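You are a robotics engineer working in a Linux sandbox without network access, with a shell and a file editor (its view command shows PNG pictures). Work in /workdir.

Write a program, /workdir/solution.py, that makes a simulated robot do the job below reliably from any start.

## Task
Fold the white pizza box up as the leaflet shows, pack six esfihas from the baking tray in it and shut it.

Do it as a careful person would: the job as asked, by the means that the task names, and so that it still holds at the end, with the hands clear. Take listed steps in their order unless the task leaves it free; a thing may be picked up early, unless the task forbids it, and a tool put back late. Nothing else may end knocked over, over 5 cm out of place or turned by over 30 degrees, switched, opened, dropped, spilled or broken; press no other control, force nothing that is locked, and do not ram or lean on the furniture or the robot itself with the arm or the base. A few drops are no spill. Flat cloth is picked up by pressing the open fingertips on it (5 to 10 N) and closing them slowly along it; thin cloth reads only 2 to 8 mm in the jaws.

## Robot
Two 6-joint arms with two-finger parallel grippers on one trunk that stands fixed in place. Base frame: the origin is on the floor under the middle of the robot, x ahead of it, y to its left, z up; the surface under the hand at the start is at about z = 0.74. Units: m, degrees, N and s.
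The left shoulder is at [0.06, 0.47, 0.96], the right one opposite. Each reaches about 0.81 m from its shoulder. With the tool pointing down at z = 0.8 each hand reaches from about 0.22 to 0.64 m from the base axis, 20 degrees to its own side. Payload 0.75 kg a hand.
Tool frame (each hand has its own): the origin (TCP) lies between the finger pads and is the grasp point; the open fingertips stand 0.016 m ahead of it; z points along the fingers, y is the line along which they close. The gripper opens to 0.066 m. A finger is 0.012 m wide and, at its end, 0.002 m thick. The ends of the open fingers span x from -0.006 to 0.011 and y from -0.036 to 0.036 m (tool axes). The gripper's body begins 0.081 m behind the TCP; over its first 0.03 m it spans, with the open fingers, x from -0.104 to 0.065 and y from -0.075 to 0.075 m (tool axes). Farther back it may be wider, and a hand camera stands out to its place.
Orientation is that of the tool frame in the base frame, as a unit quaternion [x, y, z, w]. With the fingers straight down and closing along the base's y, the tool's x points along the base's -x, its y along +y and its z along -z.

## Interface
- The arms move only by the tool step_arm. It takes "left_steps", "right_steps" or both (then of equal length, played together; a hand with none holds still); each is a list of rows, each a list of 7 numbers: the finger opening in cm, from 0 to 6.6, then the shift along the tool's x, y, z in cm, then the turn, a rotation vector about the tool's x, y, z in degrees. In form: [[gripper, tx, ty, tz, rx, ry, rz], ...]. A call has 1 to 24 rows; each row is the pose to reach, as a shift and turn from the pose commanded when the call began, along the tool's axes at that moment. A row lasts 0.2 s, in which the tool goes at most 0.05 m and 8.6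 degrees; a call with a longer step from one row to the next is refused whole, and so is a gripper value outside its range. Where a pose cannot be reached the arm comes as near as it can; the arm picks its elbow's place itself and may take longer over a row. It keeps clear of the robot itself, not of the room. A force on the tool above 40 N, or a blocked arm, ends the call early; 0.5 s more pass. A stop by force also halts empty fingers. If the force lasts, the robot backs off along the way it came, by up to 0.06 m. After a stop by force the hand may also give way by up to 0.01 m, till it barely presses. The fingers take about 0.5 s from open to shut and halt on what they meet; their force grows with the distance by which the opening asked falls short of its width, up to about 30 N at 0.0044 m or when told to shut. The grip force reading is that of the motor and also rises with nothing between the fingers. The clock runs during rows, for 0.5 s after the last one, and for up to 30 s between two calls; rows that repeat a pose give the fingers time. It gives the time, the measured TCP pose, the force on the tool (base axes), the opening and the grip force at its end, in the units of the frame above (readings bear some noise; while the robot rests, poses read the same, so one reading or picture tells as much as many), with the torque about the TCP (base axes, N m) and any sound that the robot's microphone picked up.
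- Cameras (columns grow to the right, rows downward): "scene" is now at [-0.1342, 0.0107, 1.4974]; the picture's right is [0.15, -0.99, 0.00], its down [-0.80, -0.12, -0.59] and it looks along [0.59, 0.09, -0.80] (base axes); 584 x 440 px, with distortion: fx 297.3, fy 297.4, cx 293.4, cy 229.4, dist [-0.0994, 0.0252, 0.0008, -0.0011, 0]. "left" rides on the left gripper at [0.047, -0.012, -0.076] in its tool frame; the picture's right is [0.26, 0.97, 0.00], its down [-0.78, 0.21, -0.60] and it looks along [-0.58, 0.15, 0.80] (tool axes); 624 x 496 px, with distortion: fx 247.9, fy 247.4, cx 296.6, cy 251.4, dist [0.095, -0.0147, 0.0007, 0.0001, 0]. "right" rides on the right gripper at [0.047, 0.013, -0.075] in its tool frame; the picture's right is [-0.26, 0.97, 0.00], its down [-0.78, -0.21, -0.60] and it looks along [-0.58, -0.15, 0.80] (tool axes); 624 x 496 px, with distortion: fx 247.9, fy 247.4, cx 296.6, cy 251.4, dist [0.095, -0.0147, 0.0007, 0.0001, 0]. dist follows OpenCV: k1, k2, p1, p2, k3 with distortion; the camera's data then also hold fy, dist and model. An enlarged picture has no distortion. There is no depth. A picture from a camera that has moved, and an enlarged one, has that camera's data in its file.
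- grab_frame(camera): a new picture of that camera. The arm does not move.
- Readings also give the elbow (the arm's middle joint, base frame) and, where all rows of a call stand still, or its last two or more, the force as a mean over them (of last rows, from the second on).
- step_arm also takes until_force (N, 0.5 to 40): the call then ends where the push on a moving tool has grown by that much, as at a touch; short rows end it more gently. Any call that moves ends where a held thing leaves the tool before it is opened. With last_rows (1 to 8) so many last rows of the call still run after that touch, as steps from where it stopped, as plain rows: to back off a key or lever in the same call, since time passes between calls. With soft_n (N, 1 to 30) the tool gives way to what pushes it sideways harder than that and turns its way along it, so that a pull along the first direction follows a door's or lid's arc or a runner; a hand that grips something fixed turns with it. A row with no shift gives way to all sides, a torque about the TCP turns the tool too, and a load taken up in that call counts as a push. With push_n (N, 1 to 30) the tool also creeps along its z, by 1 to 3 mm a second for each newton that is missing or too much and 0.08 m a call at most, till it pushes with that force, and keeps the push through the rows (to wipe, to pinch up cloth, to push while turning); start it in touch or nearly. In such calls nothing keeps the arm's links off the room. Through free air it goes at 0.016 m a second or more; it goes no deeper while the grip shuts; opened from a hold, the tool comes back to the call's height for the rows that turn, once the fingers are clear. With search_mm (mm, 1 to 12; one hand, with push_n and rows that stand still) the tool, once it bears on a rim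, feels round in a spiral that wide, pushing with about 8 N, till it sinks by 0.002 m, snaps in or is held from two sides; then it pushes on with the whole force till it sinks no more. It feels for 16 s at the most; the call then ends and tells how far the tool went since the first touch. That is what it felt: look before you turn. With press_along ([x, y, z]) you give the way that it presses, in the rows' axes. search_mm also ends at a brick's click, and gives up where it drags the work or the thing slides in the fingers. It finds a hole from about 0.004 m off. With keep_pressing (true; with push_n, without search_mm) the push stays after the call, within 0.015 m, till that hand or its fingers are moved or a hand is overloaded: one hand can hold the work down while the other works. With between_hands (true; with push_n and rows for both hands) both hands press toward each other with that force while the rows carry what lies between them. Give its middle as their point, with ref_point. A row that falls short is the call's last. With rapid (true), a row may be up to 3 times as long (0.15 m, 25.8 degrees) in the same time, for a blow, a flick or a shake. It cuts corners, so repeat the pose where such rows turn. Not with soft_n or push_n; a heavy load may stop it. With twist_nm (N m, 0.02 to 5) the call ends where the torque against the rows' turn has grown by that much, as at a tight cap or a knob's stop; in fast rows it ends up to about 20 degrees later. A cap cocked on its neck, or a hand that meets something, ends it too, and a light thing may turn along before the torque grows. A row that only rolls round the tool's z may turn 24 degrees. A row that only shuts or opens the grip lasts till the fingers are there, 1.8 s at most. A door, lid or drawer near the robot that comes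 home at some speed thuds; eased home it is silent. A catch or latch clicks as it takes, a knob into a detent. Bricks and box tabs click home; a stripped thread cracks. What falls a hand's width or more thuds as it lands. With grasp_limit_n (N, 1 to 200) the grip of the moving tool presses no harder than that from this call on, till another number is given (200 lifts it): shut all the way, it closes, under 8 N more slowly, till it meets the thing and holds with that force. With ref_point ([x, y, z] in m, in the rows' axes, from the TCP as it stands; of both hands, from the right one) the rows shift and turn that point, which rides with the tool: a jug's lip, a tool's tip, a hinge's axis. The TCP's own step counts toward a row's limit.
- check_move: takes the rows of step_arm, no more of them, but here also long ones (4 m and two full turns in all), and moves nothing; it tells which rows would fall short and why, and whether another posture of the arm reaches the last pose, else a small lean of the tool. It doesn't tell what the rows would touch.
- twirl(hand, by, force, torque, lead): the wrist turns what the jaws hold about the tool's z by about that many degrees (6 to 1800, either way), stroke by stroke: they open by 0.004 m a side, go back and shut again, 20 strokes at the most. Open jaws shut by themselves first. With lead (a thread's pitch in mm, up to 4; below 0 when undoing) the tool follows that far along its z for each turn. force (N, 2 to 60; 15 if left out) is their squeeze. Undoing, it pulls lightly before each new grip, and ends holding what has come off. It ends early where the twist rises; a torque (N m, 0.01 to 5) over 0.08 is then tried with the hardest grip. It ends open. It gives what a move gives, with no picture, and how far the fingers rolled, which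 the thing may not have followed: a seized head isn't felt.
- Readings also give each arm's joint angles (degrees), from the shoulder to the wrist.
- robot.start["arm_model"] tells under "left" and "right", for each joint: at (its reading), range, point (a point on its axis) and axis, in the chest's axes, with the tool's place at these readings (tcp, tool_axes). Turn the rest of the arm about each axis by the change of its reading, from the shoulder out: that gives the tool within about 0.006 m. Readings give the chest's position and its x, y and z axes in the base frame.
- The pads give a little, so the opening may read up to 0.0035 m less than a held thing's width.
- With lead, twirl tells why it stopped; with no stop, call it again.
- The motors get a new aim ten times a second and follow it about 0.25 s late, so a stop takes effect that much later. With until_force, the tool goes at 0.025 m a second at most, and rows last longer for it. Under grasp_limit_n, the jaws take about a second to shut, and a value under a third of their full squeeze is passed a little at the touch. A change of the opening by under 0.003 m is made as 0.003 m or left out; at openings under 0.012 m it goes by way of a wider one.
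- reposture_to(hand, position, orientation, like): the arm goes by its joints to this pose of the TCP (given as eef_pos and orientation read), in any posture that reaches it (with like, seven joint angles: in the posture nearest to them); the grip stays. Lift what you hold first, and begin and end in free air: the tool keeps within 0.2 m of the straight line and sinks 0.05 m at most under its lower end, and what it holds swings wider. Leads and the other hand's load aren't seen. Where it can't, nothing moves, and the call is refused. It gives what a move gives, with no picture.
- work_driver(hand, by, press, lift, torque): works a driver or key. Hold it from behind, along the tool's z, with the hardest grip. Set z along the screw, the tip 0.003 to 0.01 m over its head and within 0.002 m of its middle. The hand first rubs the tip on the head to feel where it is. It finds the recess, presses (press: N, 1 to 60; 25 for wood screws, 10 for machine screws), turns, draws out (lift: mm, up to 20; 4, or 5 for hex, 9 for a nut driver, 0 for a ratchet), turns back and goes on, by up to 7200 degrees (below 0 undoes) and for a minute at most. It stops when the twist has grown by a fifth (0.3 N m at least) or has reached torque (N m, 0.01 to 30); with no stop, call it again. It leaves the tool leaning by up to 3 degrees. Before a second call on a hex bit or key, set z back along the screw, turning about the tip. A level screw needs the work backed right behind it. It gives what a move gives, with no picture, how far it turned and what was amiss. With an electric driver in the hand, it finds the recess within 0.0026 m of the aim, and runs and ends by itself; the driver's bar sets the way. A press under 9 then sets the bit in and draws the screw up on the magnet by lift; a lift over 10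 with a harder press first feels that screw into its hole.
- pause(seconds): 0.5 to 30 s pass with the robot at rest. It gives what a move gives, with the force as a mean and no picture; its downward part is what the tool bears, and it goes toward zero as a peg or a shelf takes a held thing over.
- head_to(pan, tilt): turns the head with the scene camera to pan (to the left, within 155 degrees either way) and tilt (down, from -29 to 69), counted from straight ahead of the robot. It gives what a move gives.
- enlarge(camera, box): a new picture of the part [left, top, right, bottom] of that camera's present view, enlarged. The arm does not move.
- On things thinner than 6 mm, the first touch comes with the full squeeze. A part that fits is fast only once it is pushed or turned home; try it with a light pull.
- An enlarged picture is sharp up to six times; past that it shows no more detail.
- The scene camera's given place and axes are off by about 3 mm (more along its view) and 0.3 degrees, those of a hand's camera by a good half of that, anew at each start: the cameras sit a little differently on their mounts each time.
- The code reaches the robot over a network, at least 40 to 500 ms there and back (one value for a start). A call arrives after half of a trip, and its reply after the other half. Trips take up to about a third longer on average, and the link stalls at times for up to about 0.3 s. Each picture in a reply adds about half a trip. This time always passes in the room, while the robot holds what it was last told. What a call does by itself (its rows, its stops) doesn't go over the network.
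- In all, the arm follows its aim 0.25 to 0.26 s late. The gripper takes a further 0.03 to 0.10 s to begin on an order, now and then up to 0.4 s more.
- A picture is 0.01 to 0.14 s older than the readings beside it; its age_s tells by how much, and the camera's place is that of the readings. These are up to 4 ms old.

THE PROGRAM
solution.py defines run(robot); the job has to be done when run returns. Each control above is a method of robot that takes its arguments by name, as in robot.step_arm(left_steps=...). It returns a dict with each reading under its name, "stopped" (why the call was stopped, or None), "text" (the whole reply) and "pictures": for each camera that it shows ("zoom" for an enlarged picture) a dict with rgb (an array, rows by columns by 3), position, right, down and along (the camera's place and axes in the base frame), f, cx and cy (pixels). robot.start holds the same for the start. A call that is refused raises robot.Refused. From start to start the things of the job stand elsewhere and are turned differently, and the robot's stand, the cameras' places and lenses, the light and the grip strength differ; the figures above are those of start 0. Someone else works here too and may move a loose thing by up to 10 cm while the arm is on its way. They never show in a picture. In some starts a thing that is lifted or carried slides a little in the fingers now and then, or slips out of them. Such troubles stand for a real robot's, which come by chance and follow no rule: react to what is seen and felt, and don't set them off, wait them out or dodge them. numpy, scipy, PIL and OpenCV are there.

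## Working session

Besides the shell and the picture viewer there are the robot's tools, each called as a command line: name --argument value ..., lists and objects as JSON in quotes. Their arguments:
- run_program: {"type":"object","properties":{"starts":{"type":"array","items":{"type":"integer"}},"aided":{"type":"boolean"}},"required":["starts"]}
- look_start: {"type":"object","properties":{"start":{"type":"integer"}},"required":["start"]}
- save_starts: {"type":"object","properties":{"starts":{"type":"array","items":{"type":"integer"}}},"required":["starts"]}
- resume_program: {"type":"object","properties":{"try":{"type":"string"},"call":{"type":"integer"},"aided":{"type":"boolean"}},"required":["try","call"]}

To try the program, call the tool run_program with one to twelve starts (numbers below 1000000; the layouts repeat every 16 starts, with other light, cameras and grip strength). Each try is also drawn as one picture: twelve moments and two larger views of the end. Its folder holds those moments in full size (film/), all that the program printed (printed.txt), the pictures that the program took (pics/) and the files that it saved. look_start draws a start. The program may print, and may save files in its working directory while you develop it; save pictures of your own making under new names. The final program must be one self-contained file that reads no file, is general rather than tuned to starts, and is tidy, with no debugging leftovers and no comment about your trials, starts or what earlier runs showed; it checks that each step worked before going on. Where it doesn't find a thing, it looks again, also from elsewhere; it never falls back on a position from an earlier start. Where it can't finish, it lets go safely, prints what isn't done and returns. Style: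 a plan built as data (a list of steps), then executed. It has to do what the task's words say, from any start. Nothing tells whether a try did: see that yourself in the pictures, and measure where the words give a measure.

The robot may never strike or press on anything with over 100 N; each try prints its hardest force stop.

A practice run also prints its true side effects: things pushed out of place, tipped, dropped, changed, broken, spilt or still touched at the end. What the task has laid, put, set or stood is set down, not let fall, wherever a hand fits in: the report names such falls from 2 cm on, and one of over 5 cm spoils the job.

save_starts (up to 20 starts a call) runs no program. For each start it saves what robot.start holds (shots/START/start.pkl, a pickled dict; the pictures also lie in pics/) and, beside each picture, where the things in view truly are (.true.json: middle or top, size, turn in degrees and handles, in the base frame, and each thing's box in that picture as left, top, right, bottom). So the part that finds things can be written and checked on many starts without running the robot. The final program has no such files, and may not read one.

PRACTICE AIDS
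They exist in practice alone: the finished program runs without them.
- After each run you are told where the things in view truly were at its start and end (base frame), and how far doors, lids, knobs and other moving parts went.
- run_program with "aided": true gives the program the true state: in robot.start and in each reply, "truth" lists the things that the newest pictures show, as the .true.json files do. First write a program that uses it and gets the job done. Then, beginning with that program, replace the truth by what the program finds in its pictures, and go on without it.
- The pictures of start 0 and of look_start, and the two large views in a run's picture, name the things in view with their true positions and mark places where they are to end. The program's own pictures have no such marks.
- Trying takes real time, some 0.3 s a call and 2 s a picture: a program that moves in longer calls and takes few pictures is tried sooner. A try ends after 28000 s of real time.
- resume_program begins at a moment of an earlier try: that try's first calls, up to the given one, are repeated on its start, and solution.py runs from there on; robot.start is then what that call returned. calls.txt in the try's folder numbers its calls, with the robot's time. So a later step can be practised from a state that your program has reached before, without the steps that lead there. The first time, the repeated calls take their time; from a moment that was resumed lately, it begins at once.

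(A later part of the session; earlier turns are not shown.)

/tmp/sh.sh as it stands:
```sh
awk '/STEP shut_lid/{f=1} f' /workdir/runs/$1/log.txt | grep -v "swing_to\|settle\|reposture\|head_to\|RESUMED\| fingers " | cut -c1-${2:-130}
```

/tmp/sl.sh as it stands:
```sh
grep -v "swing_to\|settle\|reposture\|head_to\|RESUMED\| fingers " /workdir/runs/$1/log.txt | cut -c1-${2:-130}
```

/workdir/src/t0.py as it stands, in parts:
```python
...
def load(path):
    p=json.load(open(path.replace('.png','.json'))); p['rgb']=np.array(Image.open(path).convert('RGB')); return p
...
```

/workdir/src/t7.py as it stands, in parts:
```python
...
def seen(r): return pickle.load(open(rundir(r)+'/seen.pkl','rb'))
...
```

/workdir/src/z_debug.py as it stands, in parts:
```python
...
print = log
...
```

```bash
cd /workdir; bash /tmp/sl.sh 116_start14 150 | awk '/STEP rock back/{f=1} f' | grep -v "pick_up\|come_down\|set_down\|pack_esfiha\|PICK\|STOCK\|confirm" | head -110
```

```text
STEP rock back wall call 576 real 948
 hover bw -76 106 +1 +1 580 pic 148 t 1095 place 425 456 -8 d 0.4 -0.2 0.1  
   581 rock l @ -76 105 18 e -0 -1 1 F 1 1 3 g 29.9 0N  box 425 456 -8  
   582 rock l @ -75 104 16 e -1 2 -0 F 4 3 6 g 1.8 33N nbe=90 box 424 457 -8  
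   583 rock l @ -75 104 15 e -0 2 3 F -2 3 19 g 1.8 33N ns=92 box 424 457 -8  
   584 rock l @ -74 85 13 e 1 5 2 F -4 -1 19 g 2.0 33N nbe=88 bw=45 box 429 488 -8 45 
   585 rock l @ -76 103 16 e -0 2 3 F 2 3 6 g 1.8 33N bw=12 l=-1 box 423 456 -9  
   586 rock l @ -77 101 15 e -1 -0 -0 F 3 2 -1 g 19.8 0N  box 423 456 -9  
   587 rock l @ -77 106 74 e -1 0 -1 F 0 -2 -4 g 19.8 0N  box 423 456 -9  
 LOOK 594 pic 151 t 1121 place 420 455 -9 d -2.5 -0.9 -0.0 bw=10 
STEP bend_tab far wing call 594 real 980
 MOVE
 hover fs 102 0 +1 +1 598 pic 153 t 1136 place 422 456 -9 d -0.3 -0.1 -0.1  BAD fw 93/89
   599 move_box l @ 100 1 19 e -1 1 1 F 0 -1 3 g 32.2 0N  box 423 456 -9  
   600 move_box l @ 100 2 19 e 0 -0 0 F -8 2 0 g 1.8 33N  box 424 453 -9  
   602 move_box l @ 101 -1 21 e 4 0 2 F 4 -1 10 g 1.8 33N bw=10 box 285 459 -4  
   603 move_box l @ 99 -1 71 e 1 -0 -0 F -0 -1 -4 g 31.9 0N  box 285 459 -4  
 LOOK 608 pic 155 t 1152 place 284 458 -5 d -1.0 -1.3 -0.7  
STEP bend_tab far wing call 608 real 1010
 hover fW 98 225 -1 +1 612 pic 157 t 1158 place 286 461 -5 d 1.0 2.2 -0.7  BAD l -0/-3
   613 slide_in l @ 130 226 22 e -1 0 1 F -9 -4 3 g 44.1 0N  box 285 459 -4  
   616 slide_in l @ 108 226 17 e 2 0 2 F 10 3 -4 g 44.1 0N  box 285 459 -4  
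   617 bend_tab l @ 111 227 15 e -2 0 1 F -10 -2 7 g 3.0 33N bw=6 l=-0 fW=46 box 283 458 -4 6 
   618 bend_tab l @ 87 227 16 e -1 1 2 F -2 0 15 g 2.0 33N fW=126 box 281 462 -6 6 
   619 release l @ 101 229 20 e 5 1 4 F -3 -1 8 g 1.8 33N fW=76 box 294 457 -4 7 
   620 release l @ 95 230 17 e -0 0 1 F 0 -1 2 g 15.9 0N bw=8 l=-2 fW=65 box 294 455 -4  
   621 release l @ 109 228 64 e -0 -1 -0 F -1 1 -4 g 15.9 0N  box 294 455 -4  
 LOOK 628 pic 160 t 1187 place 292 456 -4 d -1.5 0.3 -0.0 fW=65 
STEP draw_over far wing call 628 real 1043
 hover fW 98 260 -1 +1 632 pic 162 t 1197 place 292 458 -4 d -1.4 2.5 -0.1  
   633 draw_over l @ 91 261 16 e -1 -0 1 F 1 1 3 g 66.0 0N  box 294 456 -4 3 
   634 touch l @ 92 261 11 e 0 -0 0 F -6 -3 2 g 66.0 0N  box 294 456 -4 5 
   635 touch l @ 93 261 6 e 1 1 7 F -7 -5 16 g 66.0 0N l=0 box 294 457 -4 8 
   636 draw_over l @ 93 261 6 e 1 1 1 F -2 -2 22 g 65.8 0N  box 294 457 -4 8 
   637 draw_over l @ 84 261 10 e -1 0 0 F 8 6 10 g 48.4 0N fW=77 box 294 457 -4 8 
   638 draw_over l @ 79 261 16 e -1 0 -0 F 5 5 11 g 43.7 0N fW=96 box 294 457 -4 8 
   639 draw_over l @ 78 261 18 e 0 1 -2 F 2 -0 23 g 35.4 0N fW=114 box 294 456 -3 8 
   640 draw_over l @ 76 261 15 e 2 1 -1 F 5 0 24 g 27.7 0N fW=126 box 294 456 -3 8 
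   641 draw_over l @ 74 261 12 e 1 1 0 F 1 -3 12 g 19.4 2N fW=143 box 294 456 -3 8 
   642 draw_over l @ 73 261 8 e 1 1 0 F -2 -0 18 g 16.0 0N fW=161 box 294 456 -3 8 
   643 draw_over l @ 73 261 7 e 0 1 0 F -3 -1 20 g 16.1 0N fW=172 box 294 456 -3 8 
   644 draw_over l @ 97 262 6 e -2 2 1 F -3 -0 14 g 66.0 0N fW=93 box 293 456 -3 8 
   645 draw_over l @ 102 260 62 e -0 -1 0 F -0 1 -4 g 66.0 0N l=-2 box 293 455 -3  
 LOOK 651 pic 165 t 1232 place 291 456 -4 d -1.5 0.4 -0.9 fW=94 
STEP bend_tab near wing call 651 real 1082
 MOVE
 hover fs 102 0 +1 +1 655 pic 167 t 1248 place 292 455 -4 d -1.1 -0.1 -1.0  BAD fw 94/89
   656 move_box l @ 100 -1 18 e -1 1 -1 F 1 1 2 g 32.2 0N  box 293 455 -3  
   657 move_box l @ 100 -1 17 e -1 1 -1 F -5 -0 1 g 1.8 33N  box 293 455 -3  
   659 move_box l @ 101 -2 18 e -1 -1 -0 F -5 1 2 g 1.8 33N  box 350 459 -24  
   660 move_box l @ 101 -1 72 e -1 -1 0 F 0 -1 -5 g 31.9 0N  box 351 459 -24  
 LOOK 665 pic 169 t 1263 place 350 458 -25 d -0.8 -1.5 -0.5  
STEP bend_tab near wing call 665 real 1107
 hover nW -98 260 +1 +1 669 pic 171 t 1268 place 353 462 -25 d 1.9 2.4 -0.6  BAD nW -4/0
   670 slide_in l @ -124 264 21 e 1 -0 0 F -3 -4 4 g 41.9 0N  box 351 459 -24  
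   671 slide_in l @ -115 267 16 e -14 4 2 F -13 -2 12 g 41.6 0N  box 351 459 -24  
   672 bend_tab l @ -112 269 16 e -5 3 0 F -2 3 7 g 4.3 33N nW=39 l=-0 box 358 456 -23 8 
   673 bend_tab l @ -84 270 21 e 6 5 6 F -2 -0 13 g 1.8 33N nW=124 box 361 455 -23 8 
   674 release l @ -104 268 24 e 0 3 6 F 4 4 5 g 1.8 33N nW=74 box 356 456 -24 8 
   675 release l @ -104 266 18 e -0 -0 0 F 0 2 2 g 15.9 0N nW=64 l=-2 box 355 455 -24 1 
   676 release l @ -117 266 64 e -1 -0 0 F -0 -2 -4 g 15.9 0N  box 355 455 -24  
 LOOK 683 pic 174 t 1294 place 354 455 -24 d -0.5 -0.5 -0.0 nW=64 
STEP draw_over near wing call 683 real 1132
 hover nW -98 225 +1 +1 687 pic 176 t 1305 place 355 456 -24 d -0.1 1.2 -0.0  
   688 draw_over l @ -94 226 15 e -1 0 0 F 1 1 3 g 66.0 0N  box 355 455 -24 2 
   689 touch l @ -94 225 11 e -1 -1 -0 F -0 -0 3 g 66.0 0N  box 355 455 -24 4 
   691 touch l @ -94 224 5 e -1 -1 6 F -8 -4 20 g 65.5 0N l=0 box 356 456 -24 8 
   692 draw_over l @ -94 224 5 e -1 -1 1 F -5 -3 24 g 65.5 0N  box 356 456 -24 8 
   693 draw_over l @ -81 225 10 e -0 -1 1 F -9 -4 24 g 47.8 0N nW=78 box 354 457 -23 8 
   694 draw_over l @ -75 226 15 e 1 -0 0 F -12 -5 26 g 42.8 0N nW=98 box 354 457 -23 8 
   695 draw_over l @ -69 226 18 e 1 1 -0 F -10 -4 23 g 35.5 0N nW=118 box 354 457 -23 8 
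   696 draw_over l @ -67 227 15 e -2 1 0 F -13 -5 22 g 25.7 0N nW=131 box 354 457 -23 8 
   697 draw_over l @ -67 227 12 e -3 1 1 F 1 1 11 g 19.0 0N nW=147 box 354 457 -23 8 
   698 draw_over l @ -66 227 9 e -2 1 1 F 2 2 11 g 15.7 0N nW=164 box 354 457 -23 8 
   699 draw_over l @ -65 227 8 e -1 1 2 F 5 3 9 g 16.3 1N nW=172 box 354 457 -23 8 
   700 draw_over l @ -94 226 6 e 1 1 2 F 6 3 3 g 66.0 0N nW=95 box 355 456 -24 8 
   701 draw_over l @ -96 228 61 e -1 -0 -0 F 1 -1 -3 g 66.0 0N l=-2 box 354 455 -23  
 LOOK 707 pic 179 t 1341 place 353 455 -24 d -0.8 -0.4 -0.8 nW=96 
STEP bend_tab flap call 707 real 1169
 MOVE
 hover fs 102 0 +1 +1 711 pic 181 t 1355 place 355 457 -24 d 0.9 2.2 -0.9  
   712 move_box l @ 101 1 19 e -1 0 0 F 0 -0 2 g 31.6 0N  box 354 455 -23  
   713 move_box l @ 100 1 19 e -1 1 0 F -7 1 2 g 1.8 33N  box 355 455 -23  
   715 move_box l @ 100 1 19 e 0 -0 0 F 2 1 5 g 1.8 33N  box 342 397 1  
   716 move_box l @ 100 1 72 e -1 -1 0 F -1 0 -3 g 31.9 0N  box 342 397 1  
 LOOK 721 pic 183 t 1370 place 341 396 0 d -0.8 -1.2 -0.6  
STEP bend_tab flap call 721 real 1191
 hover f 0 350 +1 +1 725 pic 185 t 1375 place 342 399 0 d 0.3 1.6 -0.6  
   726 slide_in l @ 4 376 35 e -0 -1 1 F -6 -8 2 g 54.3 0N  box 342 397 1  
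   729 slide_in l @ 4 347 28 e -0 -1 -0 F 6 8 -4 g 54.3 0N  box 342 397 1  
   730 bend_tab l @ 5 354 7 e -0 -0 -2 F -5 -9 4 g 4.0 6N f=45 box 341 400 1 7 
   731 bend_tab l @ 5 350 7 e -3 -0 -2 F 1 1 9 g 3.6 5N l=-1 f=108 box 344 395 2 8 
   732 release l @ 3 353 8 e -3 -0 -2 F -5 -5 4 g 3.2 3N f=71 box 340 398 1 7 
   733 release l @ 5 353 9 e -1 -1 -1 F -5 -4 2 g 16.3 0N l=-2 f=56 box 340 398 1 6 
   734 release l @ 5 366 64 e -1 0 -0 F 2 -1 -4 g 16.3 0N  box 340 400 1  
 LOOK 741 pic 188 t 1404 place 339 400 0 d -1.0 -0.0 -0.5 f=54 
STEP measure_right call 741 real 1219
 MOVE
 hover fs 102 0 +1 +1 745 pic 190 t 1419 place 340 403 0 d 0.1 2.6 -0.5  
   746 move_box l @ 101 3 18 e -1 1 -0 F 0 -2 3 g 32.2 0N  box 340 400 1  
   747 move_box l @ 101 3 18 e 0 -1 -1 F -6 1 1 g 1.8 33N  box 341 398 1  
   749 move_box l @ 104 4 18 e -2 -2 -1 F -6 6 2 g 1.8 33N  box 355 134 -9  
   750 move_box l @ 108 6 72 e 2 1 0 F 1 -1 -4 g 31.9 0N  box 356 134 -9  
 LOOK 755 pic 192 t 1437 place 358 133 -10 d 2.0 -0.8 -0.5  
STEP measure_right call 759 real 1248
MEASURED right [ 1.3  0.3  0.6 -6.5 -1.   1.5 -8.5  3.4 -0.4  2.   1.2  0.4 -0.1 -0.   0. ] box [357.7 133.5  -9.8] [355.7 134.2  -9.3]
 LOOK 779 pic 202 t 1490 place 359 135 -10 d 3.4 1.1 -0.5  
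 LOOK 811 pic 209 t 1538 place 355 135 -10 d 0.5 1.8 -0.5  
 LOOK 840 pic 216 t 1583 place 354 134 -9 d 1.0 0.9 -0.1  
 LOOK 868 pic 223 t 1626 place 355 134 -9 d 2.2 0.8 -0.1  
```

```bash
cd /workdir; bash /tmp/sh.sh 116_start9 150 | head -60
```

```text
STEP shut_lid call 903 real 1250
 confirm right True 909 pic 234 t 1445 place 333 41 -6 d -1.0 0.4 -0.9  
   911 hold_front r @ 1 -124 38 e 2 1 3 F -1 -2 3 g 0.0 23N  box 334 40 -5  
   912 hold_front r @ -1 -114 35 e 1 -1 -0 F -2 -6 3 g 0.0 22N  box 335 45 -5  
   913 hold_front r @ -3 -117 57 e -1 -1 -1 F 1 1 -5 g 0.0 23N  box 335 45 -5  
   914 touch r @ -1 -100 58 e 1 -0 -0 F -2 -4 4 g 0.0 23N  box 335 45 -5  
   915 touch r @ -1 -96 48 e 1 2 2 F -0 -2 6 g 0.0 23N  box 335 43 -5  
   916 bear r @ -0 -96 48 e -1 0 -1 F 0 2 9 g 0.0 22N  box 334 43 -5  
   917 guide_flap l @ 2 283 150 e 2 256 68 F -1 1 -5 g 49.8 0N ns=90 l=8 box 334 42 -5  
   918 guide_flap l @ 1 86 106 e 2 59 23 F 1 1 3 g 49.8 0N bw=91 l=23 fbe=90 box 334 41 -6  
   919 guide_flap l @ 1 33 84 e 2 6 2 F -7 12 7 g 50.3 2N l=64 box 334 41 -6  
   920 guide_flap r @ -0 -93 44 e 0 -3 -2 F -3 -10 14 g 0.0 23N wt=94 iw=85 f=94 l=58 box 336 38 -6  
   921 lower_lid l @ 1 37 91 e 7 7 12 F -8 24 21 g 50.7 3N f=100 box 338 33 -7  
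   922 bear r @ -1 -90 41 e 0 -1 -0 F -1 -3 3 g 0.0 23N  box 339 32 -8  
   923 bear l @ 0 37 91 e -0 1 -0 F 0 3 7 g 50.2 1N  box 339 32 -8  
   924 guide_flap r @ -1 -91 41 e 0 -2 -3 F 0 -1 -7 g 0.0 23N  box 339 32 -8  
   925 guide_flap r @ -0 -82 44 e 1 -1 -0 F -1 -13 1 g 0.0 22N f=114 box 339 32 -8  
again: the flap does not go in
   926 shut_lid l @ 0 31 105 e 1 0 -1 F 5 -4 -4 g 49.8 0N bw=87 f=79 box 340 48 -11  
   927 shut_lid r @ 0 -103 59 e 1 -1 0 F 5 6 -3 g 0.0 22N f=61 box 340 48 -11  
   928 shut_lid r @ 8 -212 84 e -1 0 0 F 4 5 -3 g 0.0 23N  box 340 48 -11  
   929 shut_lid l @ -22 160 118 e -1 0 -0 F 5 -2 -3 g 49.8 0N bw=49 l=31 nbe=86 box 340 48 -11  
 LID 938 pic 236 t 1497 place 344 50 -11 d 3.6 2.1 -0.7 bw=30 l=47 f=42 BAD l 47/29 nW 97/92 f 42/60
STEP shut_lid call 938 real 1315
 confirm right True 944 pic 238 t 1507 place 339 49 -11 d -1.1 0.4 -0.7  BAD wt 89/95 f 42/60 iw 90/84 l 47/29
   946 hold_front r @ -1 -123 36 e 0 1 1 F -3 -3 5 g 0.0 26N  box 340 48 -11  
   947 hold_front r @ -4 -114 33 e -2 -1 -2 F -3 -5 3 g 0.0 26N  box 342 54 -11  
   948 hold_front r @ -2 -119 57 e -1 -1 -1 F 1 -0 -5 g 0.0 26N  box 342 55 -11  
   949 touch r @ -2 -102 58 e -1 -1 -0 F -3 -4 2 g 0.0 26N  box 342 55 -11  
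   953 touch r @ -0 -98 50 e 2 3 4 F -1 -4 8 g 0.0 26N  box 342 55 -11  
   954 bear r @ -2 -96 48 e -2 -1 -2 F 2 4 6 g 0.0 26N  box 341 51 -11  
   955 guide_flap l @ -1 100 142 e 0 75 60 F 2 -0 2 g 49.8 0N l=39 box 341 51 -11  
   956 guide_flap l @ 1 32 82 e 1 4 -0 F -5 8 4 g 50.2 0N bw=91 l=66 box 340 49 -11  
   957 guide_flap r @ -2 -93 44 e -1 -2 -2 F -0 -5 12 g 0.0 26N f=102 l=63 box 340 47 -11  
   958 lower_lid l @ 2 33 85 e 4 8 6 F -7 22 18 g 50.8 4N  box 341 47 -11  
   959 bear r @ -3 -90 41 e -1 -4 -3 F -1 -3 -3 g 0.0 26N f=110 box 340 40 -12  
   960 bear l @ 0 33 84 e -0 1 -0 F -1 1 6 g 50.0 0N l=65 box 340 40 -12  
   961 guide_flap r @ -2 -90 42 e -1 -4 -5 F -0 -2 -7 g 0.0 26N  box 340 40 -12  
   962 guide_flap r @ -3 -80 45 e -0 -1 -2 F -5 -16 1 g 0.0 26N bw=85 f=120 l=70 box 341 40 -12  
again: the flap does not go in
   963 shut_lid l @ 1 28 99 e 1 1 -0 F 4 -4 -4 g 49.8 0N f=90 l=67 box 343 56 -13  
   964 shut_lid r @ -4 -100 64 e -1 0 0 F 4 6 -3 g 0.0 25N f=66 box 343 56 -13  
   965 shut_lid r @ -1 -210 87 e -0 -0 -1 F 3 6 -3 g 0.0 25N bw=83 fbe=89 box 343 56 -13  
   966 shut_lid l @ -6 161 119 e -0 0 0 F 0 -1 3 g 49.8 0N bw=48 l=37 box 343 56 -13  
 LID 975 pic 240 t 1557 place 346 58 -14 d 2.2 1.4 -0.8 bw=40 l=47 f=57 BAD l 47/37 nW 97/92 f 57/66
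STEP shut_lid call 975 real 1377
 confirm right True 981 pic 242 t 1569 place 342 55 -14 d -1.8 -0.8 -0.8  BAD wt 89/95 f 57/66 iw 90/84 nW 97/92 l 47/37
   983 hold_front r @ -1 -124 38 e 1 1 2 F -2 -2 3 g 0.0 26N  box 343 56 -13  
   984 hold_front r @ -3 -115 35 e -0 -1 -0 F -3 -6 3 g 0.0 26N  box 345 62 -13  
   985 hold_front r @ -4 -119 58 e -1 1 -0 F 1 0 -5 g 0.0 26N  box 345 62 -13  
   986 touch r @ -3 -103 58 e -0 -1 0 F -3 -5 3 g 0.0 26N  box 345 62 -13  
   990 touch r @ -3 -104 50 e -0 2 4 F -4 -7 10 g 0.0 25N  box 346 65 -13  
   991 bear r @ -3 -104 50 e -0 -0 0 F 1 -1 11 g 0.0 25N  box 346 65 -13  
   992 guide_flap l @ -2 43 74 e 1 25 -8 F -0 2 -4 g 49.8 0N fw=91 bw=91 l=68 box 346 64 -13  
   993 guide_flap l @ -2 21 82 e 0 2 0 F 1 2 -4 g 49.8 0N  box 346 64 -13  
   994 guide_flap r @ -3 -103 49 e 0 -1 1 F -2 -6 16 g 0.0 26N f=90 l=67 box 346 64 -13  
   995 lower_lid l @ -2 15 78 e 0 2 -1 F -3 8 5 g 49.6 0N f=95 l=72 box 346 64 -13  
   996 lower_lid l @ -2 15 78 e 1 6 3 F -8 18 14 g 50.0 0N  box 346 64 -13  
   997 lower_lid l @ -2 7 72 e 1 3 1 F -3 10 6 g 50.0 1N f=98 l=77 box 346 64 -13  
   998 lower_lid l @ -7 0 65 e -5 -4 -0 F -2 4 4 g 49.6 0N f=94 l=83 box 346 64 -13  
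```

```bash
cd /workdir; bash /tmp/sh.sh 116_start14 170 | head -24; for s in 1 5 11 12 13 15; do echo "== $s"; bash /tmp/sh.sh 116_start$s 150 | grep guide_flap | head -4; done
```

```text
STEP shut_lid call 959 real 1492
 confirm right True 965 pic 248 t 1775 place 353 133 -10 d 1.6 0.4 -0.8  BAD f 52/56
   967 hold_front r @ 4 -123 37 e 2 1 2 F -2 -3 3 g 0.0 25N  box 352 132 -9  
   968 hold_front r @ 2 -112 34 e 1 -2 -1 F -4 -8 3 g 0.0 26N  box 353 135 -9  
   969 hold_front r @ 1 -113 60 e -0 1 2 F 2 2 -5 g 0.0 26N  box 353 135 -9  
   970 touch r @ 0 -99 58 e -1 -1 -0 F -4 -6 3 g 0.0 25N  box 353 135 -9  
   972 touch r @ 1 -93 50 e 1 2 4 F -2 -5 6 g 0.0 25N  box 353 132 -9  
   973 bear r @ 0 -92 49 e -2 -1 -1 F 4 3 8 g 0.0 26N  box 352 131 -9  
   974 guide_flap l @ 4 286 151 e 2 256 69 F 7 2 -4 g 50.1 0N l=27 box 352 130 -9 1 
   975 guide_flap l @ 4 41 179 e 3 11 97 F -0 -2 -1 g 49.9 0N l=122 fW=100 box 352 130 -9  ['stopped in row 23 (left hand): the force on the tool passed its limit at 40 N
again: stopped in row 23 (left hand): the force on the tool passed its limit at 40 N (the readings are from after the stop); the commanded pose is now the measured one
   976 shut_lid l @ 6 54 196 e 1 3 2 F 0 0 -4 g 50.1 0N l=105 box 352 130 -9  
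   977 shut_lid r @ -1 -104 62 e -1 1 1 F 4 7 -4 g 0.0 26N nW=103 box 352 130 -9  
   978 shut_lid r @ -1 -214 87 e 0 2 1 F 4 6 -4 g 0.0 25N  box 352 130 -9  
   979 shut_lid l @ 2 -26 123 e 1 1 5 F -6 -2 3 g 50.1 1N nW=101 l=128 box 393 324 -22  
 LOOK 1009 pic 261 t 1896 place 395 330 -23 d 1.9 4.4 -0.4 bw=38 l=51 f=53 BAD bw 38/13 l 51/76 fW 97/93 nbe 93/103 ns 95/90
 LID 1009 pic 261 t 1896 place 395 330 -23 d 1.9 4.4 -0.4 bw=38 l=51 f=53 BAD bw 38/13 l 51/76 fW 97/93 nbe 93/103 ns 95/90
STEP shut_lid call 1009 real 1656
 MOVE
 confirm left False 1013 pic 263 t 1922 place 395 330 -23 d 1.9 4.4 -0.4  BAD fW 97/93 l 51/76
 LOOK 1018 pic 265 t 1930 place 393 326 -23 d -0.0 1.3 -0.4  BAD fs 85/89 l 51/76 fW 97/93
 hover fs 102 0 +1 +1 1020 pic 265 t 1936 place 393 326 -23 d -0.0 1.3 -0.4  BAD fs 85/89 bw 38/13 fW 97/93 l 51/76
   1021 move_box l @ 102 -1 19 e -0 -1 0 F 1 -0 2 g 32.0 0N  box 393 325 -22  
   1022 move_box l @ 102 -0 18 e -1 -1 -0 F -9 2 2 g 2.1 33N  box 393 325 -22 1 
== 1
   1039 guide_flap l @ -1 288 141 e -0 265 59 F 5 5 -3 g 50.0 0N l=8 ns=89 box 351 224 -10  
   1040 guide_flap l @ -1 79 117 e 0 56 34 F 0 2 4 g 50.0 0N fbe=90 bw=91 l=23 box 351 224 -10  
   1041 guide_flap l @ -1 25 82 e -1 2 -0 F -1 2 4 g 50.0 0N l=68 box 351 224 -10  
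   1042 guide_flap r @ -4 -98 47 e -2 -0 0 F -2 -10 16 g 0.0 26N l=66 f=94 box 351 224 -10  
== 5
   1218 guide_flap l @ 1 284 152 e 0 254 70 F 8 1 -2 g 49.8 0N l=8 box 377 65 -15  
   1219 guide_flap l @ 5 90 106 e 3 61 24 F 1 1 4 g 49.8 0N l=19 bw=91 box 377 65 -15  
   1220 guide_flap l @ 4 35 83 e 3 5 1 F -5 6 3 g 49.8 0N l=65 box 377 65 -15  
   1221 guide_flap r @ 1 -89 47 e -0 -2 -1 F -1 -7 15 g 0.0 26N l=61 f=96 box 377 63 -15  
== 11
   1063 guide_flap l @ -2 266 162 e -1 245 80 F 6 4 -3 g 49.9 0N l=9 box 337 166 -5  
   1064 guide_flap l @ -1 80 95 e 0 58 13 F 2 0 6 g 49.9 0N bw=91 l=31 box 337 166 -5  
   1065 guide_flap l @ 0 28 83 e 1 5 1 F -7 9 6 g 50.2 0N l=66 box 336 165 -5  
   1066 guide_flap r @ -7 -98 47 e -2 0 0 F -2 -8 16 g 0.0 22N f=99 box 337 165 -5  
== 12
   1136 guide_flap l @ -2 283 150 e -2 254 68 F 7 2 -2 g 49.6 0N l=8 box 353 77 -16  
   1137 guide_flap l @ 2 91 104 e 1 61 22 F 2 2 3 g 49.6 0N bw=91 l=18 box 353 76 -16  
   1138 guide_flap l @ 3 34 83 e 2 4 1 F -4 6 3 g 49.6 0N l=64 box 353 76 -16  
   1139 guide_flap r @ -2 -89 45 e -3 -2 -2 F -3 -6 16 g 0.0 25N f=95 l=61 box 352 74 -16  
== 13
   1002 guide_flap l @ -5 271 162 e -5 245 80 F 8 1 -3 g 50.0 0N l=9 box 356 80 -16  
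   1003 guide_flap l @ 0 91 93 e 0 63 11 F 3 1 3 g 50.0 0N bw=91 l=23 fbe=90 box 356 79 -16  
   1004 guide_flap l @ 3 73 86 e 4 8 4 F -6 12 8 g 50.4 1N l=42 box 348 43 -15  
   1005 guide_flap r @ -10 -65 32 e -6 -11 -14 F -8 -16 7 g 0.0 24N l=34 box 352 39 -14  
== 15
   956 guide_flap l @ 1 292 138 e -2 265 56 F -0 1 -5 g 49.9 0N ns=89 l=7 box 341 39 -5  
   957 guide_flap l @ 5 85 117 e 1 57 35 F 0 1 4 g 49.9 0N l=20 fbe=90 bw=91 box 341 38 -5  
   958 guide_flap l @ 7 34 84 e 3 5 2 F -7 12 7 g 50.2 1N l=64 box 341 38 -5  
   959 guide_flap r @ -1 -90 44 e -5 -1 -2 F -3 -8 15 g 0.0 26N f=96 l=58 box 343 35 -6  
```

```bash
cd /workdir; cat > /tmp/ears.py <<'E'
import pickle,glob
for s in (1,5,9,11,12,13,14,15):
    S=pickle.load(open('runs/116_start%d/seen.pkl'%s,'rb'))
    k=[i for i,e in enumerate(S) if e['tag'].startswith('LID') or e['tag']=='confirm right True']
    first=min(i for i,e in enumerate(S) if e['tag'].startswith('LID'))
    j=max(i for i in range(first) if S[i]['tag']=='confirm right True')
    a=S[j]['true'][1]
    print(s,' '.join('%s=%.1f'%(''.join(w[0] for w in n.split()),v) for n,v in a.items()))
E
python /tmp/ears.py; grep -n "fbe=\|nbe=" runs/116_start14/log.txt | cut -c1-140 | head -30
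```

```text
1 fs=91.8 ffe=89.6 fw=89.3 wt=91.5 fbe=84.2 iw=87.6 bw=8.4 l=-2.7 nw=93.5 f=57.0 fw=91.1 nbe=81.8 ns=91.4 nfe=89.6
5 nfe=89.6 wt=91.2 iw=87.9 fw=89.3 ns=91.5 ffe=89.5 nbe=85.6 fs=89.2 nw=94.7 l=-2.5 f=55.1 bw=9.9 fbe=84.0 fw=91.9
9 fw=89.3 ns=91.1 wt=91.5 nfe=89.6 iw=87.5 fs=90.4 ffe=89.6 bw=9.0 fw=91.2 f=53.8 l=-2.6 fbe=84.7 nbe=82.3 nw=92.4
11 fw=89.3 wt=91.8 iw=87.2 nfe=89.5 ffe=89.6 ns=90.0 fs=91.8 bw=9.0 l=-2.5 fw=95.0 f=55.3 nw=94.7 fbe=84.5 nbe=81.7
12 fw=89.3 nfe=89.6 wt=91.3 iw=87.7 ns=90.6 ffe=89.5 fs=89.8 bw=9.2 f=54.1 l=-2.4 fw=90.4 nw=93.6 fbe=84.8 nbe=81.5
13 ns=91.4 nfe=89.6 nbe=81.9 fw=89.3 wt=91.3 bw=9.2 iw=87.8 fs=89.8 f=54.5 fw=92.9 l=-2.2 nw=92.7 fbe=84.7 ffe=89.5
14 iw=87.8 wt=91.2 fw=89.3 nfe=89.6 ffe=89.5 ns=91.7 fs=89.2 nbe=87.0 nw=94.5 bw=8.8 l=-2.4 f=55.6 fbe=76.6 fw=93.1
15 nfe=89.6 ns=90.9 fw=89.3 wt=91.5 iw=87.6 nbe=81.9 ffe=89.5 f=53.8 fw=90.9 l=-2.5 fbe=84.5 bw=8.5 fs=89.3 nw=93.8
34:   79 pry l @ -123 119 14 e -0 -1 0 F 1 0 29 g 63.6 3N nbe=26 box 418 343 -15  
35:   80 pry l @ -122 115 21 e 0 -0 0 F -6 3 23 g 59.5 4N nbe=45 box 418 343 -15  
36:   81 pry l @ -121 128 18 e 0 2 1 F 3 1 2 g 65.0 0N nbe=19 box 418 338 -14  
38: LOOK 88 pic 22 t 167 place 415 340 -15 d -3.0 1.8 -0.6 nbe=20 
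43:   94 move_box l @ -121 126 24 e 0 -3 3 F 5 2 1 g 2.0 33N nbe=45 box 416 330 -14  
46:   97 move_box l @ -125 156 70 e 0 -0 1 F -1 -0 -5 g 39.0 0N nbe=23 box 395 338 6  
97:   174 bite_side l @ 95 -74 6 e -2 -1 0 F -4 1 19 g 2.0 33N ffe=-2 fs=137 fbe=-2 box 375 342 4  
102: LOOK 184 pic 46 t 354 place 378 346 3 d -0.1 0.1 -0.9 fs=71 ffe=6 fbe=-2 
113:   197 draw_over l @ 66 -47 14 e 0 -1 -0 F 4 4 20 g 28.9 0N ffe=-4 fs=137 fbe=-4 box 380 346 3  
114:   198 draw_over l @ 70 -47 17 e 6 -1 6 F 0 0 3 g 21.3 4N ffe=-10 fbe=-9 box 379 346 3  ['stopped in row 4 (left hand): the held thing l
115:   199 draw_over l @ 69 -47 15 e 5 -1 5 F 4 0 14 g 22.1 5N ffe=-6 fs=140 fbe=-6 box 379 346 3  
116:   200 draw_over l @ 70 -47 15 e 7 -1 8 F 3 2 13 g 18.5 6N ffe=-14 fs=143 fbe=-14 box 379 346 3  
117:   201 draw_over l @ 92 -49 4 e -3 -3 1 F -6 2 19 g 66.0 1N ffe=-2 fs=83 fbe=-3 box 379 346 3  
119: LOOK 208 pic 51 t 398 place 379 348 2 d -0.9 1.5 -0.3 fs=81 ffe=-2 fbe=-4 
139:   234 pry l @ -111 138 10 e 1 1 0 F -10 1 27 g 54.9 11N ns=16 nbe=31 bw=2 box 449 359 -19 2 
140:   235 pry l @ -107 138 15 e 2 2 0 F -10 1 26 g 51.5 9N ns=31 nbe=35 bw=4 box 449 359 -19 4 
141:   236 pry l @ -104 140 18 e 1 3 -0 F -10 2 25 g 45.0 9N ns=45 nbe=38 bw=6 box 449 359 -19 6 
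142:   237 pry l @ -115 139 18 e 1 3 2 F 5 0 3 g 59.5 0N ns=21 nbe=23 bw=-0 box 452 358 -19  
178:   291 bite_side l @ -95 -35 7 e 1 -0 1 F -10 3 19 g 2.0 33N nfe=-2 ns=137 nbe=-1 box 431 365 20  
179:   292 release l @ -103 -34 9 e -2 -0 0 F 3 -3 0 g 1.8 34N ns=78 nbe=7 box 428 367 22  
183: LOOK 301 pic 74 t 555 place 428 369 21 d 0.3 1.7 -0.9 ns=74 nfe=-1 nbe=6 
192:   312 draw_over l @ -70 3 18 e 1 -1 0 F -8 1 21 g 37.3 0N ns=125 nbe=1 box 427 365 21  
193:   313 draw_over l @ -68 3 15 e -1 -2 2 F 2 0 3 g 25.9 2N nfe=-8 ns=138 nbe=-9 box 427 365 21  ['stopped in row 4 (left hand): the held 
195:   315 draw_over l @ -69 3 16 e -3 -2 8 F -3 1 5 g 22.6 2N nfe=-11 nbe=-14 box 427 365 21  ['stopped in row 3 (left hand): the held thin
196:   316 draw_over l @ -68 4 15 e 1 -2 6 F -3 0 23 g 20.3 8N nfe=-17 ns=145 nbe=-18 box 430 366 22  
197:   317 draw_over l @ -67 4 15 e 2 -2 8 F -3 2 27 g 20.2 8N nfe=-24 ns=148 nbe=-25 box 430 366 22  
198:   318 draw_over l @ -88 3 3 e 7 -3 0 F 7 -1 4 g 65.9 1N nfe=-8 ns=86 nbe=-3 box 434 367 22  
200: LOOK 325 pic 79 t 593 place 434 369 21 d 0.1 1.6 -0.7 ns=86 nfe=-9 nbe=-3 
216:   350 roll_ear l @ -63 92 24 e 25 26 -0 F -3 2 10 g 1.8 33N ns=89 nbe=107 box 426 363 22  
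217:   351 roll_ear l @ -86 67 24 e -1 2 -0 F 4 -1 6 g 2.0 33N ns=87 nbe=156 box 423 359 20  
```

```bash
cd /workdir; grep -n "fbe\|STEP" runs/116_start14/log.txt | cut -c1-150 | awk -F: '$1>216' | head -50; for s in 1 5 9 11 12 13 15; do echo "== $s"; grep -A9 "STEP roll_ear far back" runs/116_start$s/log.txt | grep "fbe" | cut -c1-140; done
```

```text
223:STEP roll_ear far front ear call 361 real 547
234:STEP roll_ear near back ear call 379 real 582
244:STEP roll_ear far back ear call 396 real 613
245: hover fbe 80 103 -1 +1 400 pic 101 t 750 place 418 346 15 d 1.2 -2.1 -0.7  
248:   403 roll_ear l @ 67 91 24 e -25 28 -1 F -4 2 10 g 1.8 33N fs=90 fbe=109 box 417 347 16  
249:   404 roll_ear l @ 86 71 24 e 1 4 -0 F -7 4 14 g 2.1 33N fs=86 fbe=153 box 434 338 22  
250:   405 roll_ear l @ 66 105 25 e 0 0 -1 F 8 -1 -0 g 1.8 33N fs=87 fbe=88 box 433 337 23  
251:   406 roll_ear l @ 65 105 26 e -0 1 0 F -3 1 -2 g 15.9 0N fs=83 fbe=81 box 433 337 23  
254: LOOK 414 pic 104 t 781 place 433 338 22 d 0.8 0.5 -0.7 fbe=80 
255:STEP roll_ear far back ear call 414 real 652
256: hover fbe 80 103 -1 +1 418 pic 106 t 789 place 434 339 22 d 0.9 1.7 -0.7  
259:   421 roll_ear l @ 84 67 21 e -4 1 -4 F -8 2 10 g 2.3 34N fs=84 fbe=153 box 444 334 27  
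260:   422 roll_ear l @ 61 104 22 e -2 1 -3 F 6 -1 -2 g 1.8 33N fs=86 fbe=91 box 444 334 27  
261:   423 roll_ear l @ 65 104 27 e 1 1 1 F 3 -1 -4 g 15.9 0N fs=83 fbe=86 box 444 334 27  
264: LOOK 431 pic 109 t 816 place 444 335 27 d 0.8 0.4 -0.1 fbe=85 BAD fW -4/0
265:STEP rock front wall call 431 real 685
275:STEP rock front wall call 445 real 710
286:STEP raise_strip call 463 real 739
296:STEP raise_strip call 477 real 763
307:STEP raise_wall call 495 real 792
319:STEP crease_top call 514 real 825
329:STEP fold_strip call 531 real 862
352:STEP press_strip call 561 real 931
362:STEP rock back wall call 576 real 948
373:STEP bend_tab far wing call 594 real 980
383:STEP bend_tab far wing call 608 real 1010
397:STEP draw_over far wing call 628 real 1043
413:STEP bend_tab near wing call 651 real 1082
423:STEP bend_tab near wing call 665 real 1107
434:STEP draw_over near wing call 683 real 1132
451:STEP bend_tab flap call 707 real 1169
461:STEP bend_tab flap call 721 real 1191
474:STEP measure_right call 741 real 1219
485:STEP measure_right call 759 real 1248
489:STEP pack_esfiha call 783 real 1280
507:   804 come_down l @ 34 63 7 e 0 0 1 F -6 3 7 g 49.1 4N fbe=82 box 356 133 -9  
508:   805 fingers l @ 37 63 7 e 1 0 2 F -7 4 7 g 58.4 1N fbe=77 box 355 133 -9  
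513:STEP pack_esfiha call 815 real 1318
534:STEP pack_esfiha call 844 real 1352
554:STEP pack_esfiha call 872 real 1385
572:STEP pack_esfiha call 899 real 1421
593:STEP pack_esfiha call 929 real 1457
614:STEP shut_lid call 959 real 1492
634:   985 reposture_to  nbe=103 bw=13 fbe=102
637:STEP shut_lid call 1009 real 1656
650:STEP shut_lid call 1031 real 1704
680:STEP shut_lid call 1069 real 1782
685:STEP shut_lid call 1083 real 1799
690:STEP shut_lid call 1097 real 1814
695:STEP shut_lid call 1111 real 1830
== 1
 hover fbe 80 103 -1 +1 422 pic 106 t 687 place 411 321 0 d 0.4 -2.9 0.3  
   425 roll_ear l @ 64 89 23 e -27 26 -1 F -5 2 10 g 1.9 33N fs=90 fbe=110 box 411 324 -0  
   426 roll_ear l @ 86 66 24 e -0 3 0 F -5 3 14 g 2.1 34N fs=85 fbe=154 box 424 313 7  
   427 roll_ear l @ 64 102 25 e 1 0 -0 F 8 -1 1 g 1.7 33N fs=86 fbe=89 box 424 312 7  
   428 roll_ear l @ 63 103 25 e 1 0 -0 F -2 0 -1 g 15.8 0N fs=82 fbe=81 box 424 312 7  
 hover fbe 80 103 -1 +1 440 pic 111 t 721 place 425 312 7 d 1.2 0.2 -0.4  
   442 fingers l @ 64 109 25 e -1 1 -1 F -0 -2 4 g 1.9 33N fbe=80 box 424 313 7  
   443 roll_ear l @ 82 67 20 e -3 0 -4 F -7 2 9 g 1.9 33N fs=85 fbe=151 box 443 301 15  
   444 roll_ear l @ 62 103 22 e -2 1 -3 F 6 -2 -3 g 1.7 33N fbe=87 box 443 302 16  
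   445 roll_ear l @ 64 103 25 e 0 0 -0 F -0 0 -4 g 15.8 0N fs=82 fbe=85 box 443 302 16  
 LOOK 453 pic 114 t 744 place 442 301 15 d -0.6 -1.2 -0.5 fbe=84 
== 5
 hover fbe 80 103 -1 +1 494 pic 124 t 790 place 408 326 -3 d 2.2 -2.5 -0.5  
   497 roll_ear l @ 64 89 21 e -28 26 -3 F -8 2 11 g 2.0 33N fs=90 fbe=109 box 407 327 -3  
   498 roll_ear l @ 86 65 23 e -2 2 -1 F -8 4 12 g 2.0 32N fs=86 fbe=153 box 418 317 3  
   499 roll_ear l @ 64 102 24 e -1 1 -2 F 3 -1 -1 g 1.8 33N fbe=90 box 417 316 3  
   500 roll_ear l @ 67 102 27 e 2 0 2 F -3 -0 -3 g 15.8 0N fs=83 fbe=82 box 417 316 3  
 hover fbe 80 103 -1 +1 512 pic 129 t 823 place 420 316 3 d 3.0 0.1 -0.5  
   514 fingers l @ 67 109 25 e -0 0 -1 F 0 -1 4 g 1.8 33N fbe=80 box 417 316 3  
   515 roll_ear l @ 85 67 21 e -2 0 -3 F -6 2 10 g 2.0 33N fs=85 fbe=151 box 435 303 11  
   516 roll_ear l @ 64 105 23 e -2 1 -3 F 7 -2 -3 g 1.8 33N fbe=86 box 435 303 12  
   517 roll_ear l @ 67 105 27 e -0 1 1 F 0 1 -5 g 15.8 0N fbe=85 box 434 303 12  
 LOOK 525 pic 132 t 847 place 436 303 12 d 1.5 -0.4 -0.5 fbe=84 
== 9
 hover fbe 80 103 -1 +1 343 pic 87 t 567 place 401 304 -9 d 1.1 -1.9 -0.7  
   345 fingers l @ 108 141 23 e -1 1 0 F -0 -2 4 g 1.9 33N fbe=-1 box 400 306 -9  
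   346 roll_ear l @ 65 89 24 e -27 26 -0 F -8 2 12 g 1.9 33N fs=89 fbe=109 box 400 305 -9  
   347 roll_ear l @ 87 65 24 e -2 1 -0 F -8 4 15 g 2.0 32N fs=86 fbe=155 box 407 297 -5  
   348 roll_ear l @ 64 101 25 e -1 0 -1 F 8 -1 1 g 1.9 32N fbe=91 box 407 297 -5  
   349 roll_ear l @ 63 101 25 e -1 0 -0 F -7 1 2 g 15.8 0N fs=82 fbe=84 box 407 297 -5  
   350 roll_ear l @ 66 100 71 e -0 -0 -1 F 0 -1 -3 g 15.8 0N fbe=82 box 407 297 -5  
 hover fbe 80 103 -1 +1 363 pic 92 t 602 place 408 296 -5 d 0.9 -1.0 -0.5  
   366 roll_ear l @ 83 65 20 e -3 -1 -4 F -7 4 10 g 1.9 33N fs=85 fbe=153 box 419 285 1  
   367 roll_ear l @ 61 103 22 e -4 2 -4 F 8 -2 -4 g 1.9 33N fbe=88 box 419 286 2  
   368 roll_ear l @ 65 101 26 e -1 -0 1 F 1 -0 -5 g 15.8 0N fs=82 fbe=85 box 418 286 2  
 LOOK 378 pic 95 t 628 place 419 285 2 d 0.5 -1.5 -0.4 fbe=84 
== 11
 hover fbe 80 103 -1 +1 434 pic 107 t 759 place 401 300 0 d 0.5 -1.0 0.4  
   437 roll_ear l @ 62 90 24 e -27 26 -0 F -8 2 12 g 1.9 33N fs=89 fbe=109 box 402 301 -0  
   438 roll_ear l @ 85 67 24 e -1 2 -0 F -6 4 13 g 2.2 33N fs=85 fbe=154 box 411 293 5  
   439 roll_ear l @ 62 103 25 e -1 1 -0 F 7 -1 -0 g 1.9 33N fs=87 fbe=90 box 410 292 5  
   440 roll_ear l @ 62 104 25 e -1 1 -0 F -6 -0 1 g 15.8 0N fs=83 fbe=82 box 410 292 5  
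 hover fbe 80 103 -1 +1 452 pic 112 t 795 place 411 293 5 d 1.4 1.2 0.1  
   454 fingers l @ 63 110 25 e -1 0 -1 F -2 -0 4 g 1.9 32N fbe=80 box 411 293 5  
   455 roll_ear l @ 82 67 21 e -3 -0 -3 F -8 3 10 g 1.9 33N fs=85 fbe=151 nbe=82 box 428 281 13  
   456 roll_ear l @ 62 106 22 e -3 0 -3 F 7 -2 -2 g 1.9 33N fbe=86 box 428 280 14  
   457 roll_ear l @ 64 105 25 e -0 0 -0 F 0 0 -4 g 15.8 0N fs=84 fbe=85 box 428 280 14  
 LOOK 465 pic 115 t 820 place 427 280 14 d -0.3 0.3 0.0 fbe=84 
== 12
 hover fbe 80 103 -1 +1 425 pic 112 t 704 place 298 187 -5 d 1.1 -0.2 0.3  
   428 roll_ear l @ 65 92 24 e -27 26 -0 F -3 3 9 g 1.7 33N fs=87 fbe=108 box 296 187 -5  
   429 roll_ear l @ 85 69 23 e -2 2 -1 F -6 3 12 g 2.0 33N fs=85 fbe=152 box 308 176 1  
   430 roll_ear l @ 65 104 24 e -1 1 -1 F 6 -4 -1 g 1.7 33N fs=86 fbe=88 box 307 176 2  
   431 roll_ear l @ 65 104 26 e -1 1 0 F 0 -1 -4 g 15.7 0N fs=81 fbe=81 box 307 176 2  
 hover fbe 80 103 +1 +1 443 pic 117 t 738 place 308 176 2 d 0.4 0.3 -0.1  
   446 roll_ear l @ 84 66 21 e -2 -0 -3 F -5 -0 9 g 1.7 33N fs=85 bw=2 fbe=155 box 318 168 7 2 
   447 roll_ear l @ 61 103 23 e -2 1 -2 F 5 -4 -2 g 1.7 33N fs=84 bw=0 fbe=89 box 319 168 8  
   448 roll_ear l @ 64 102 25 e 1 0 -0 F -1 1 -4 g 15.7 0N fs=82 fbe=86 box 319 168 8  
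 LOOK 456 pic 120 t 760 place 321 168 8 d 1.3 -0.3 -0.1 fbe=85 
== 13
 hover fbe 80 103 -1 +1 390 pic 96 t 618 place 286 182 -2 d 0.1 -2.1 0.5  
   393 roll_ear l @ 64 91 24 e -26 28 0 F -4 4 12 g 1.8 33N fs=91 fbe=109 box 285 184 -2  
   394 roll_ear l @ 86 69 25 e -0 3 1 F -8 7 20 g 2.2 33N fs=86 fbe=154 box 294 174 3  
   395 roll_ear l @ 64 103 26 e 2 0 0 F 7 -4 -0 g 1.8 33N fs=87 fbe=90 box 294 174 3  
   396 roll_ear l @ 60 104 26 e -2 1 1 F -4 3 2 g 15.8 0N fs=81 fbe=82 box 294 174 3  
 hover fbe 80 103 +1 +1 408 pic 101 t 652 place 294 173 3 d -0.5 -1.4 0.2  
   410 fingers l @ 62 110 25 e -2 1 -0 F 2 -1 6 g 1.8 33N fbe=80 box 293 173 3  
   411 roll_ear l @ 83 65 21 e -2 -0 -3 F -3 1 10 g 1.8 33N bw=3 fs=85 fbe=155 box 304 166 8 3 
   412 roll_ear l @ 59 104 22 e -2 2 -3 F 5 -3 -2 g 1.8 34N bw=0 fs=84 fbe=89 box 307 165 9  
   413 roll_ear l @ 60 102 26 e 0 0 1 F -1 0 -5 g 15.8 0N fs=81 fbe=86 box 307 165 9  
 LOOK 421 pic 104 t 674 place 309 165 9 d 1.4 -0.4 0.6 fbe=85 
== 15
 hover fbe 80 103 -1 +1 396 pic 102 t 654 place 299 208 -5 d -0.3 -2.1 0.3  
   399 roll_ear l @ 64 90 23 e -28 27 -1 F -6 5 10 g 2.0 33N fbe=110 fs=90 box 297 210 -5  
   400 roll_ear l @ 85 68 24 e -1 2 -0 F -5 5 13 g 2.0 33N fbe=154 fs=85 box 309 198 1  
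   401 roll_ear l @ 63 104 25 e -0 1 -1 F 5 -3 1 g 1.8 33N fbe=89 fs=86 box 308 198 1  
   402 roll_ear l @ 63 104 26 e 0 1 1 F -0 -0 -5 g 15.8 0N fbe=81 fs=83 box 308 198 1  
 hover fbe 80 103 -1 +1 414 pic 107 t 687 place 309 198 1 d 1.4 0.2 0.2  
   416 fingers l @ 61 111 24 e -2 1 -1 F 1 -2 4 g 1.8 33N fbe=80 box 309 198 1  
   417 roll_ear l @ 83 66 21 e -2 0 -4 F -6 2 10 g 2.0 33N fbe=153 fs=85 box 323 188 8  
   418 roll_ear l @ 59 106 22 e -2 2 -3 F 5 -4 -3 g 1.8 34N fbe=88 box 324 188 8  
   419 roll_ear l @ 61 104 25 e -0 0 -0 F -0 -0 -5 g 15.8 0N fbe=85 fs=84 box 324 188 8  
 LOOK 427 pic 110 t 710 place 324 188 8 d 0.1 -0.2 0.7 fbe=84 
```

```bash
cd /workdir; for s in 1 5 9 11 12 13 14 15; do echo "== $s"; awk '/STEP measure_right/{f=1} /STEP shut_lid/{f=0} f' runs/116_start$s/log.txt | grep "PICK\|STOCK\|be=\|s=\|again" | grep -v "hover\|move_box" | awk '/PICK/{printf "%s(%s,%s,t%s) ", substr($2,1,1), $3,$4,$6; next} /STOCK/{last=$0; next} {print ""; print substr($0,1,120)} END{print ""; print substr(last,1,220)}'; done
```

```text
== 1
l(14,-191,t4) l(92,-217,t8) l(-10,-267,t4) l(169,-244,t28) l(70,-295,t20) r(146,-323,t4) l(18,-195,t4) 
 STOCK 1024 [[-44, -56], [-43, 66], [32, 66], [46, 5], [-30, 12], [35, -51]] 0 true [[32, 67, 12], [-42, 67, 12], [45, 6, 12], [-29, 12, 12], [35, -50, 12], [-41, -55, 12]]
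== 5
r(159,-152,t24) l(48,6,t4) r(234,-178,t24) l(50,9,t4) r(128,-235,t24) r(311,-206,t20) r(213,-262,t4) r(293,-286,t4) 
 STOCK 1201 [[-42, -59], [-32, 3], [36, -56], [-42, 63], [37, 64], [50, 7]] 0 true [[34, 60, 12], [-43, 61, 12], [47, 5, 12], [-33, 1, 12], [34, -58, 12], [-43, -61, 12]]
== 9
r(282,-124,t28) r(208,-148,t20) r(133,-176,t12) r(315,-200,t24) r(235,-226,t4) r(159,-253,t4) 
 STOCK 903 [[-34, 1], [-44, 63], [33, 63], [35, -57], [-43, -56], [46, 2]] 0 true [[33, 61, 12], [-43, 60, 12], [45, 0, 12], [-34, -1, 12], [34, -59, 12], [-43, -59, 12]]
== 11

again: the box has moved
l(55,-181,t8) l(-18,-202,t4) l(86,-258,t28) l(6,-279,t24) r(106,-338,t28) r(27,-357,t20) 
   1035 fingers r @ -45 -54 4 e -0 -0 1 F -1 -2 -1 g 59.5 0N ns=90 box 336 158 -5  

 STOCK 1046 [[-45, -57], [47, 11], [32, -52], [35, 68], [-43, 65], [-30, 9]] 0 true [[34, 65, 12], [-43, 62, 12], [46, 9, 12], [-30, 6, 12], [33, -55, 12], [-43, -60, 12]]
== 12
r(144,-159,t24) l(48,-2,t4) r(220,-195,t24) l(44,1,t4) 
   971 fingers l @ -48 62 5 e 2 -1 3 F -4 2 8 g 57.7 0N ns=91 box 353 74 -16  
r(106,-229,t24) r(181,-264,t20) r(72,-301,t4) r(145,-335,t4) 
again: the esfiha has moved
r(154,-241,t4) 
 STOCK 1119 [[-47, 63], [-30, 3], [-40, -62], [36, -61], [35, 67], [47, -1]] 0 true [[35, 66, 12], [-46, 62, 12], [47, -2, 12], [-30, 2, 12], [37, -63, 12], [-40, -63, 12]]
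== 13
l(48,-172,t28) 
   786 set_down l @ 35 58 74 e -1 -0 -2 F -0 0 -3 g 59.8 0N fbe=85 box 353 77 -15  
r(129,-188,t28) l(44,2,t4) r(28,-254,t28) r(208,-210,t20) r(108,-272,t8) r(189,-291,t4) 
 STOCK 985 [[-31, 2], [-43, -57], [-43, 65], [34, -58], [45, 4], [34, 68]] 0 true [[33, 66, 12], [-44, 65, 12], [45, 3, 12], [-31, 1, 12], [34, -59, 12], [-45, -57, 12]]
== 14
l(125,-163,t28) 
   804 come_down l @ 34 63 7 e 0 0 1 F -6 3 7 g 49.1 4N fbe=82 box 356 133 -9  

   805 fingers l @ 37 63 7 e 1 0 2 F -7 4 7 g 58.4 1N fbe=77 box 355 133 -9  
l(51,-195,t20) l(-21,-228,t12) r(163,-238,t28) r(85,-272,t24) r(9,-303,t12) 
 STOCK 959 [[33, -51], [-31, 8], [-43, -52], [48, 11], [-43, 68], [35, 68]] 0 true [[30, 66, 12], [-46, 66, 12], [43, 9, 12], [-34, 6, 12], [28, -53, 12], [-46, -54, 12]]
== 15
r(48,-182,t28) r(127,-200,t20) r(34,-264,t12) r(115,-280,t4) r(14,-344,t4) r(89,-360,t4) 
 STOCK 942 [[29, -58], [-47, 62], [-44, -56], [-35, -1], [30, 62], [43, 2]] 0 true [[29, 61, 12], [-46, 62, 12], [41, 1, 12], [-35, 0, 12], [29, -59, 12], [-45, -57, 12]]
```

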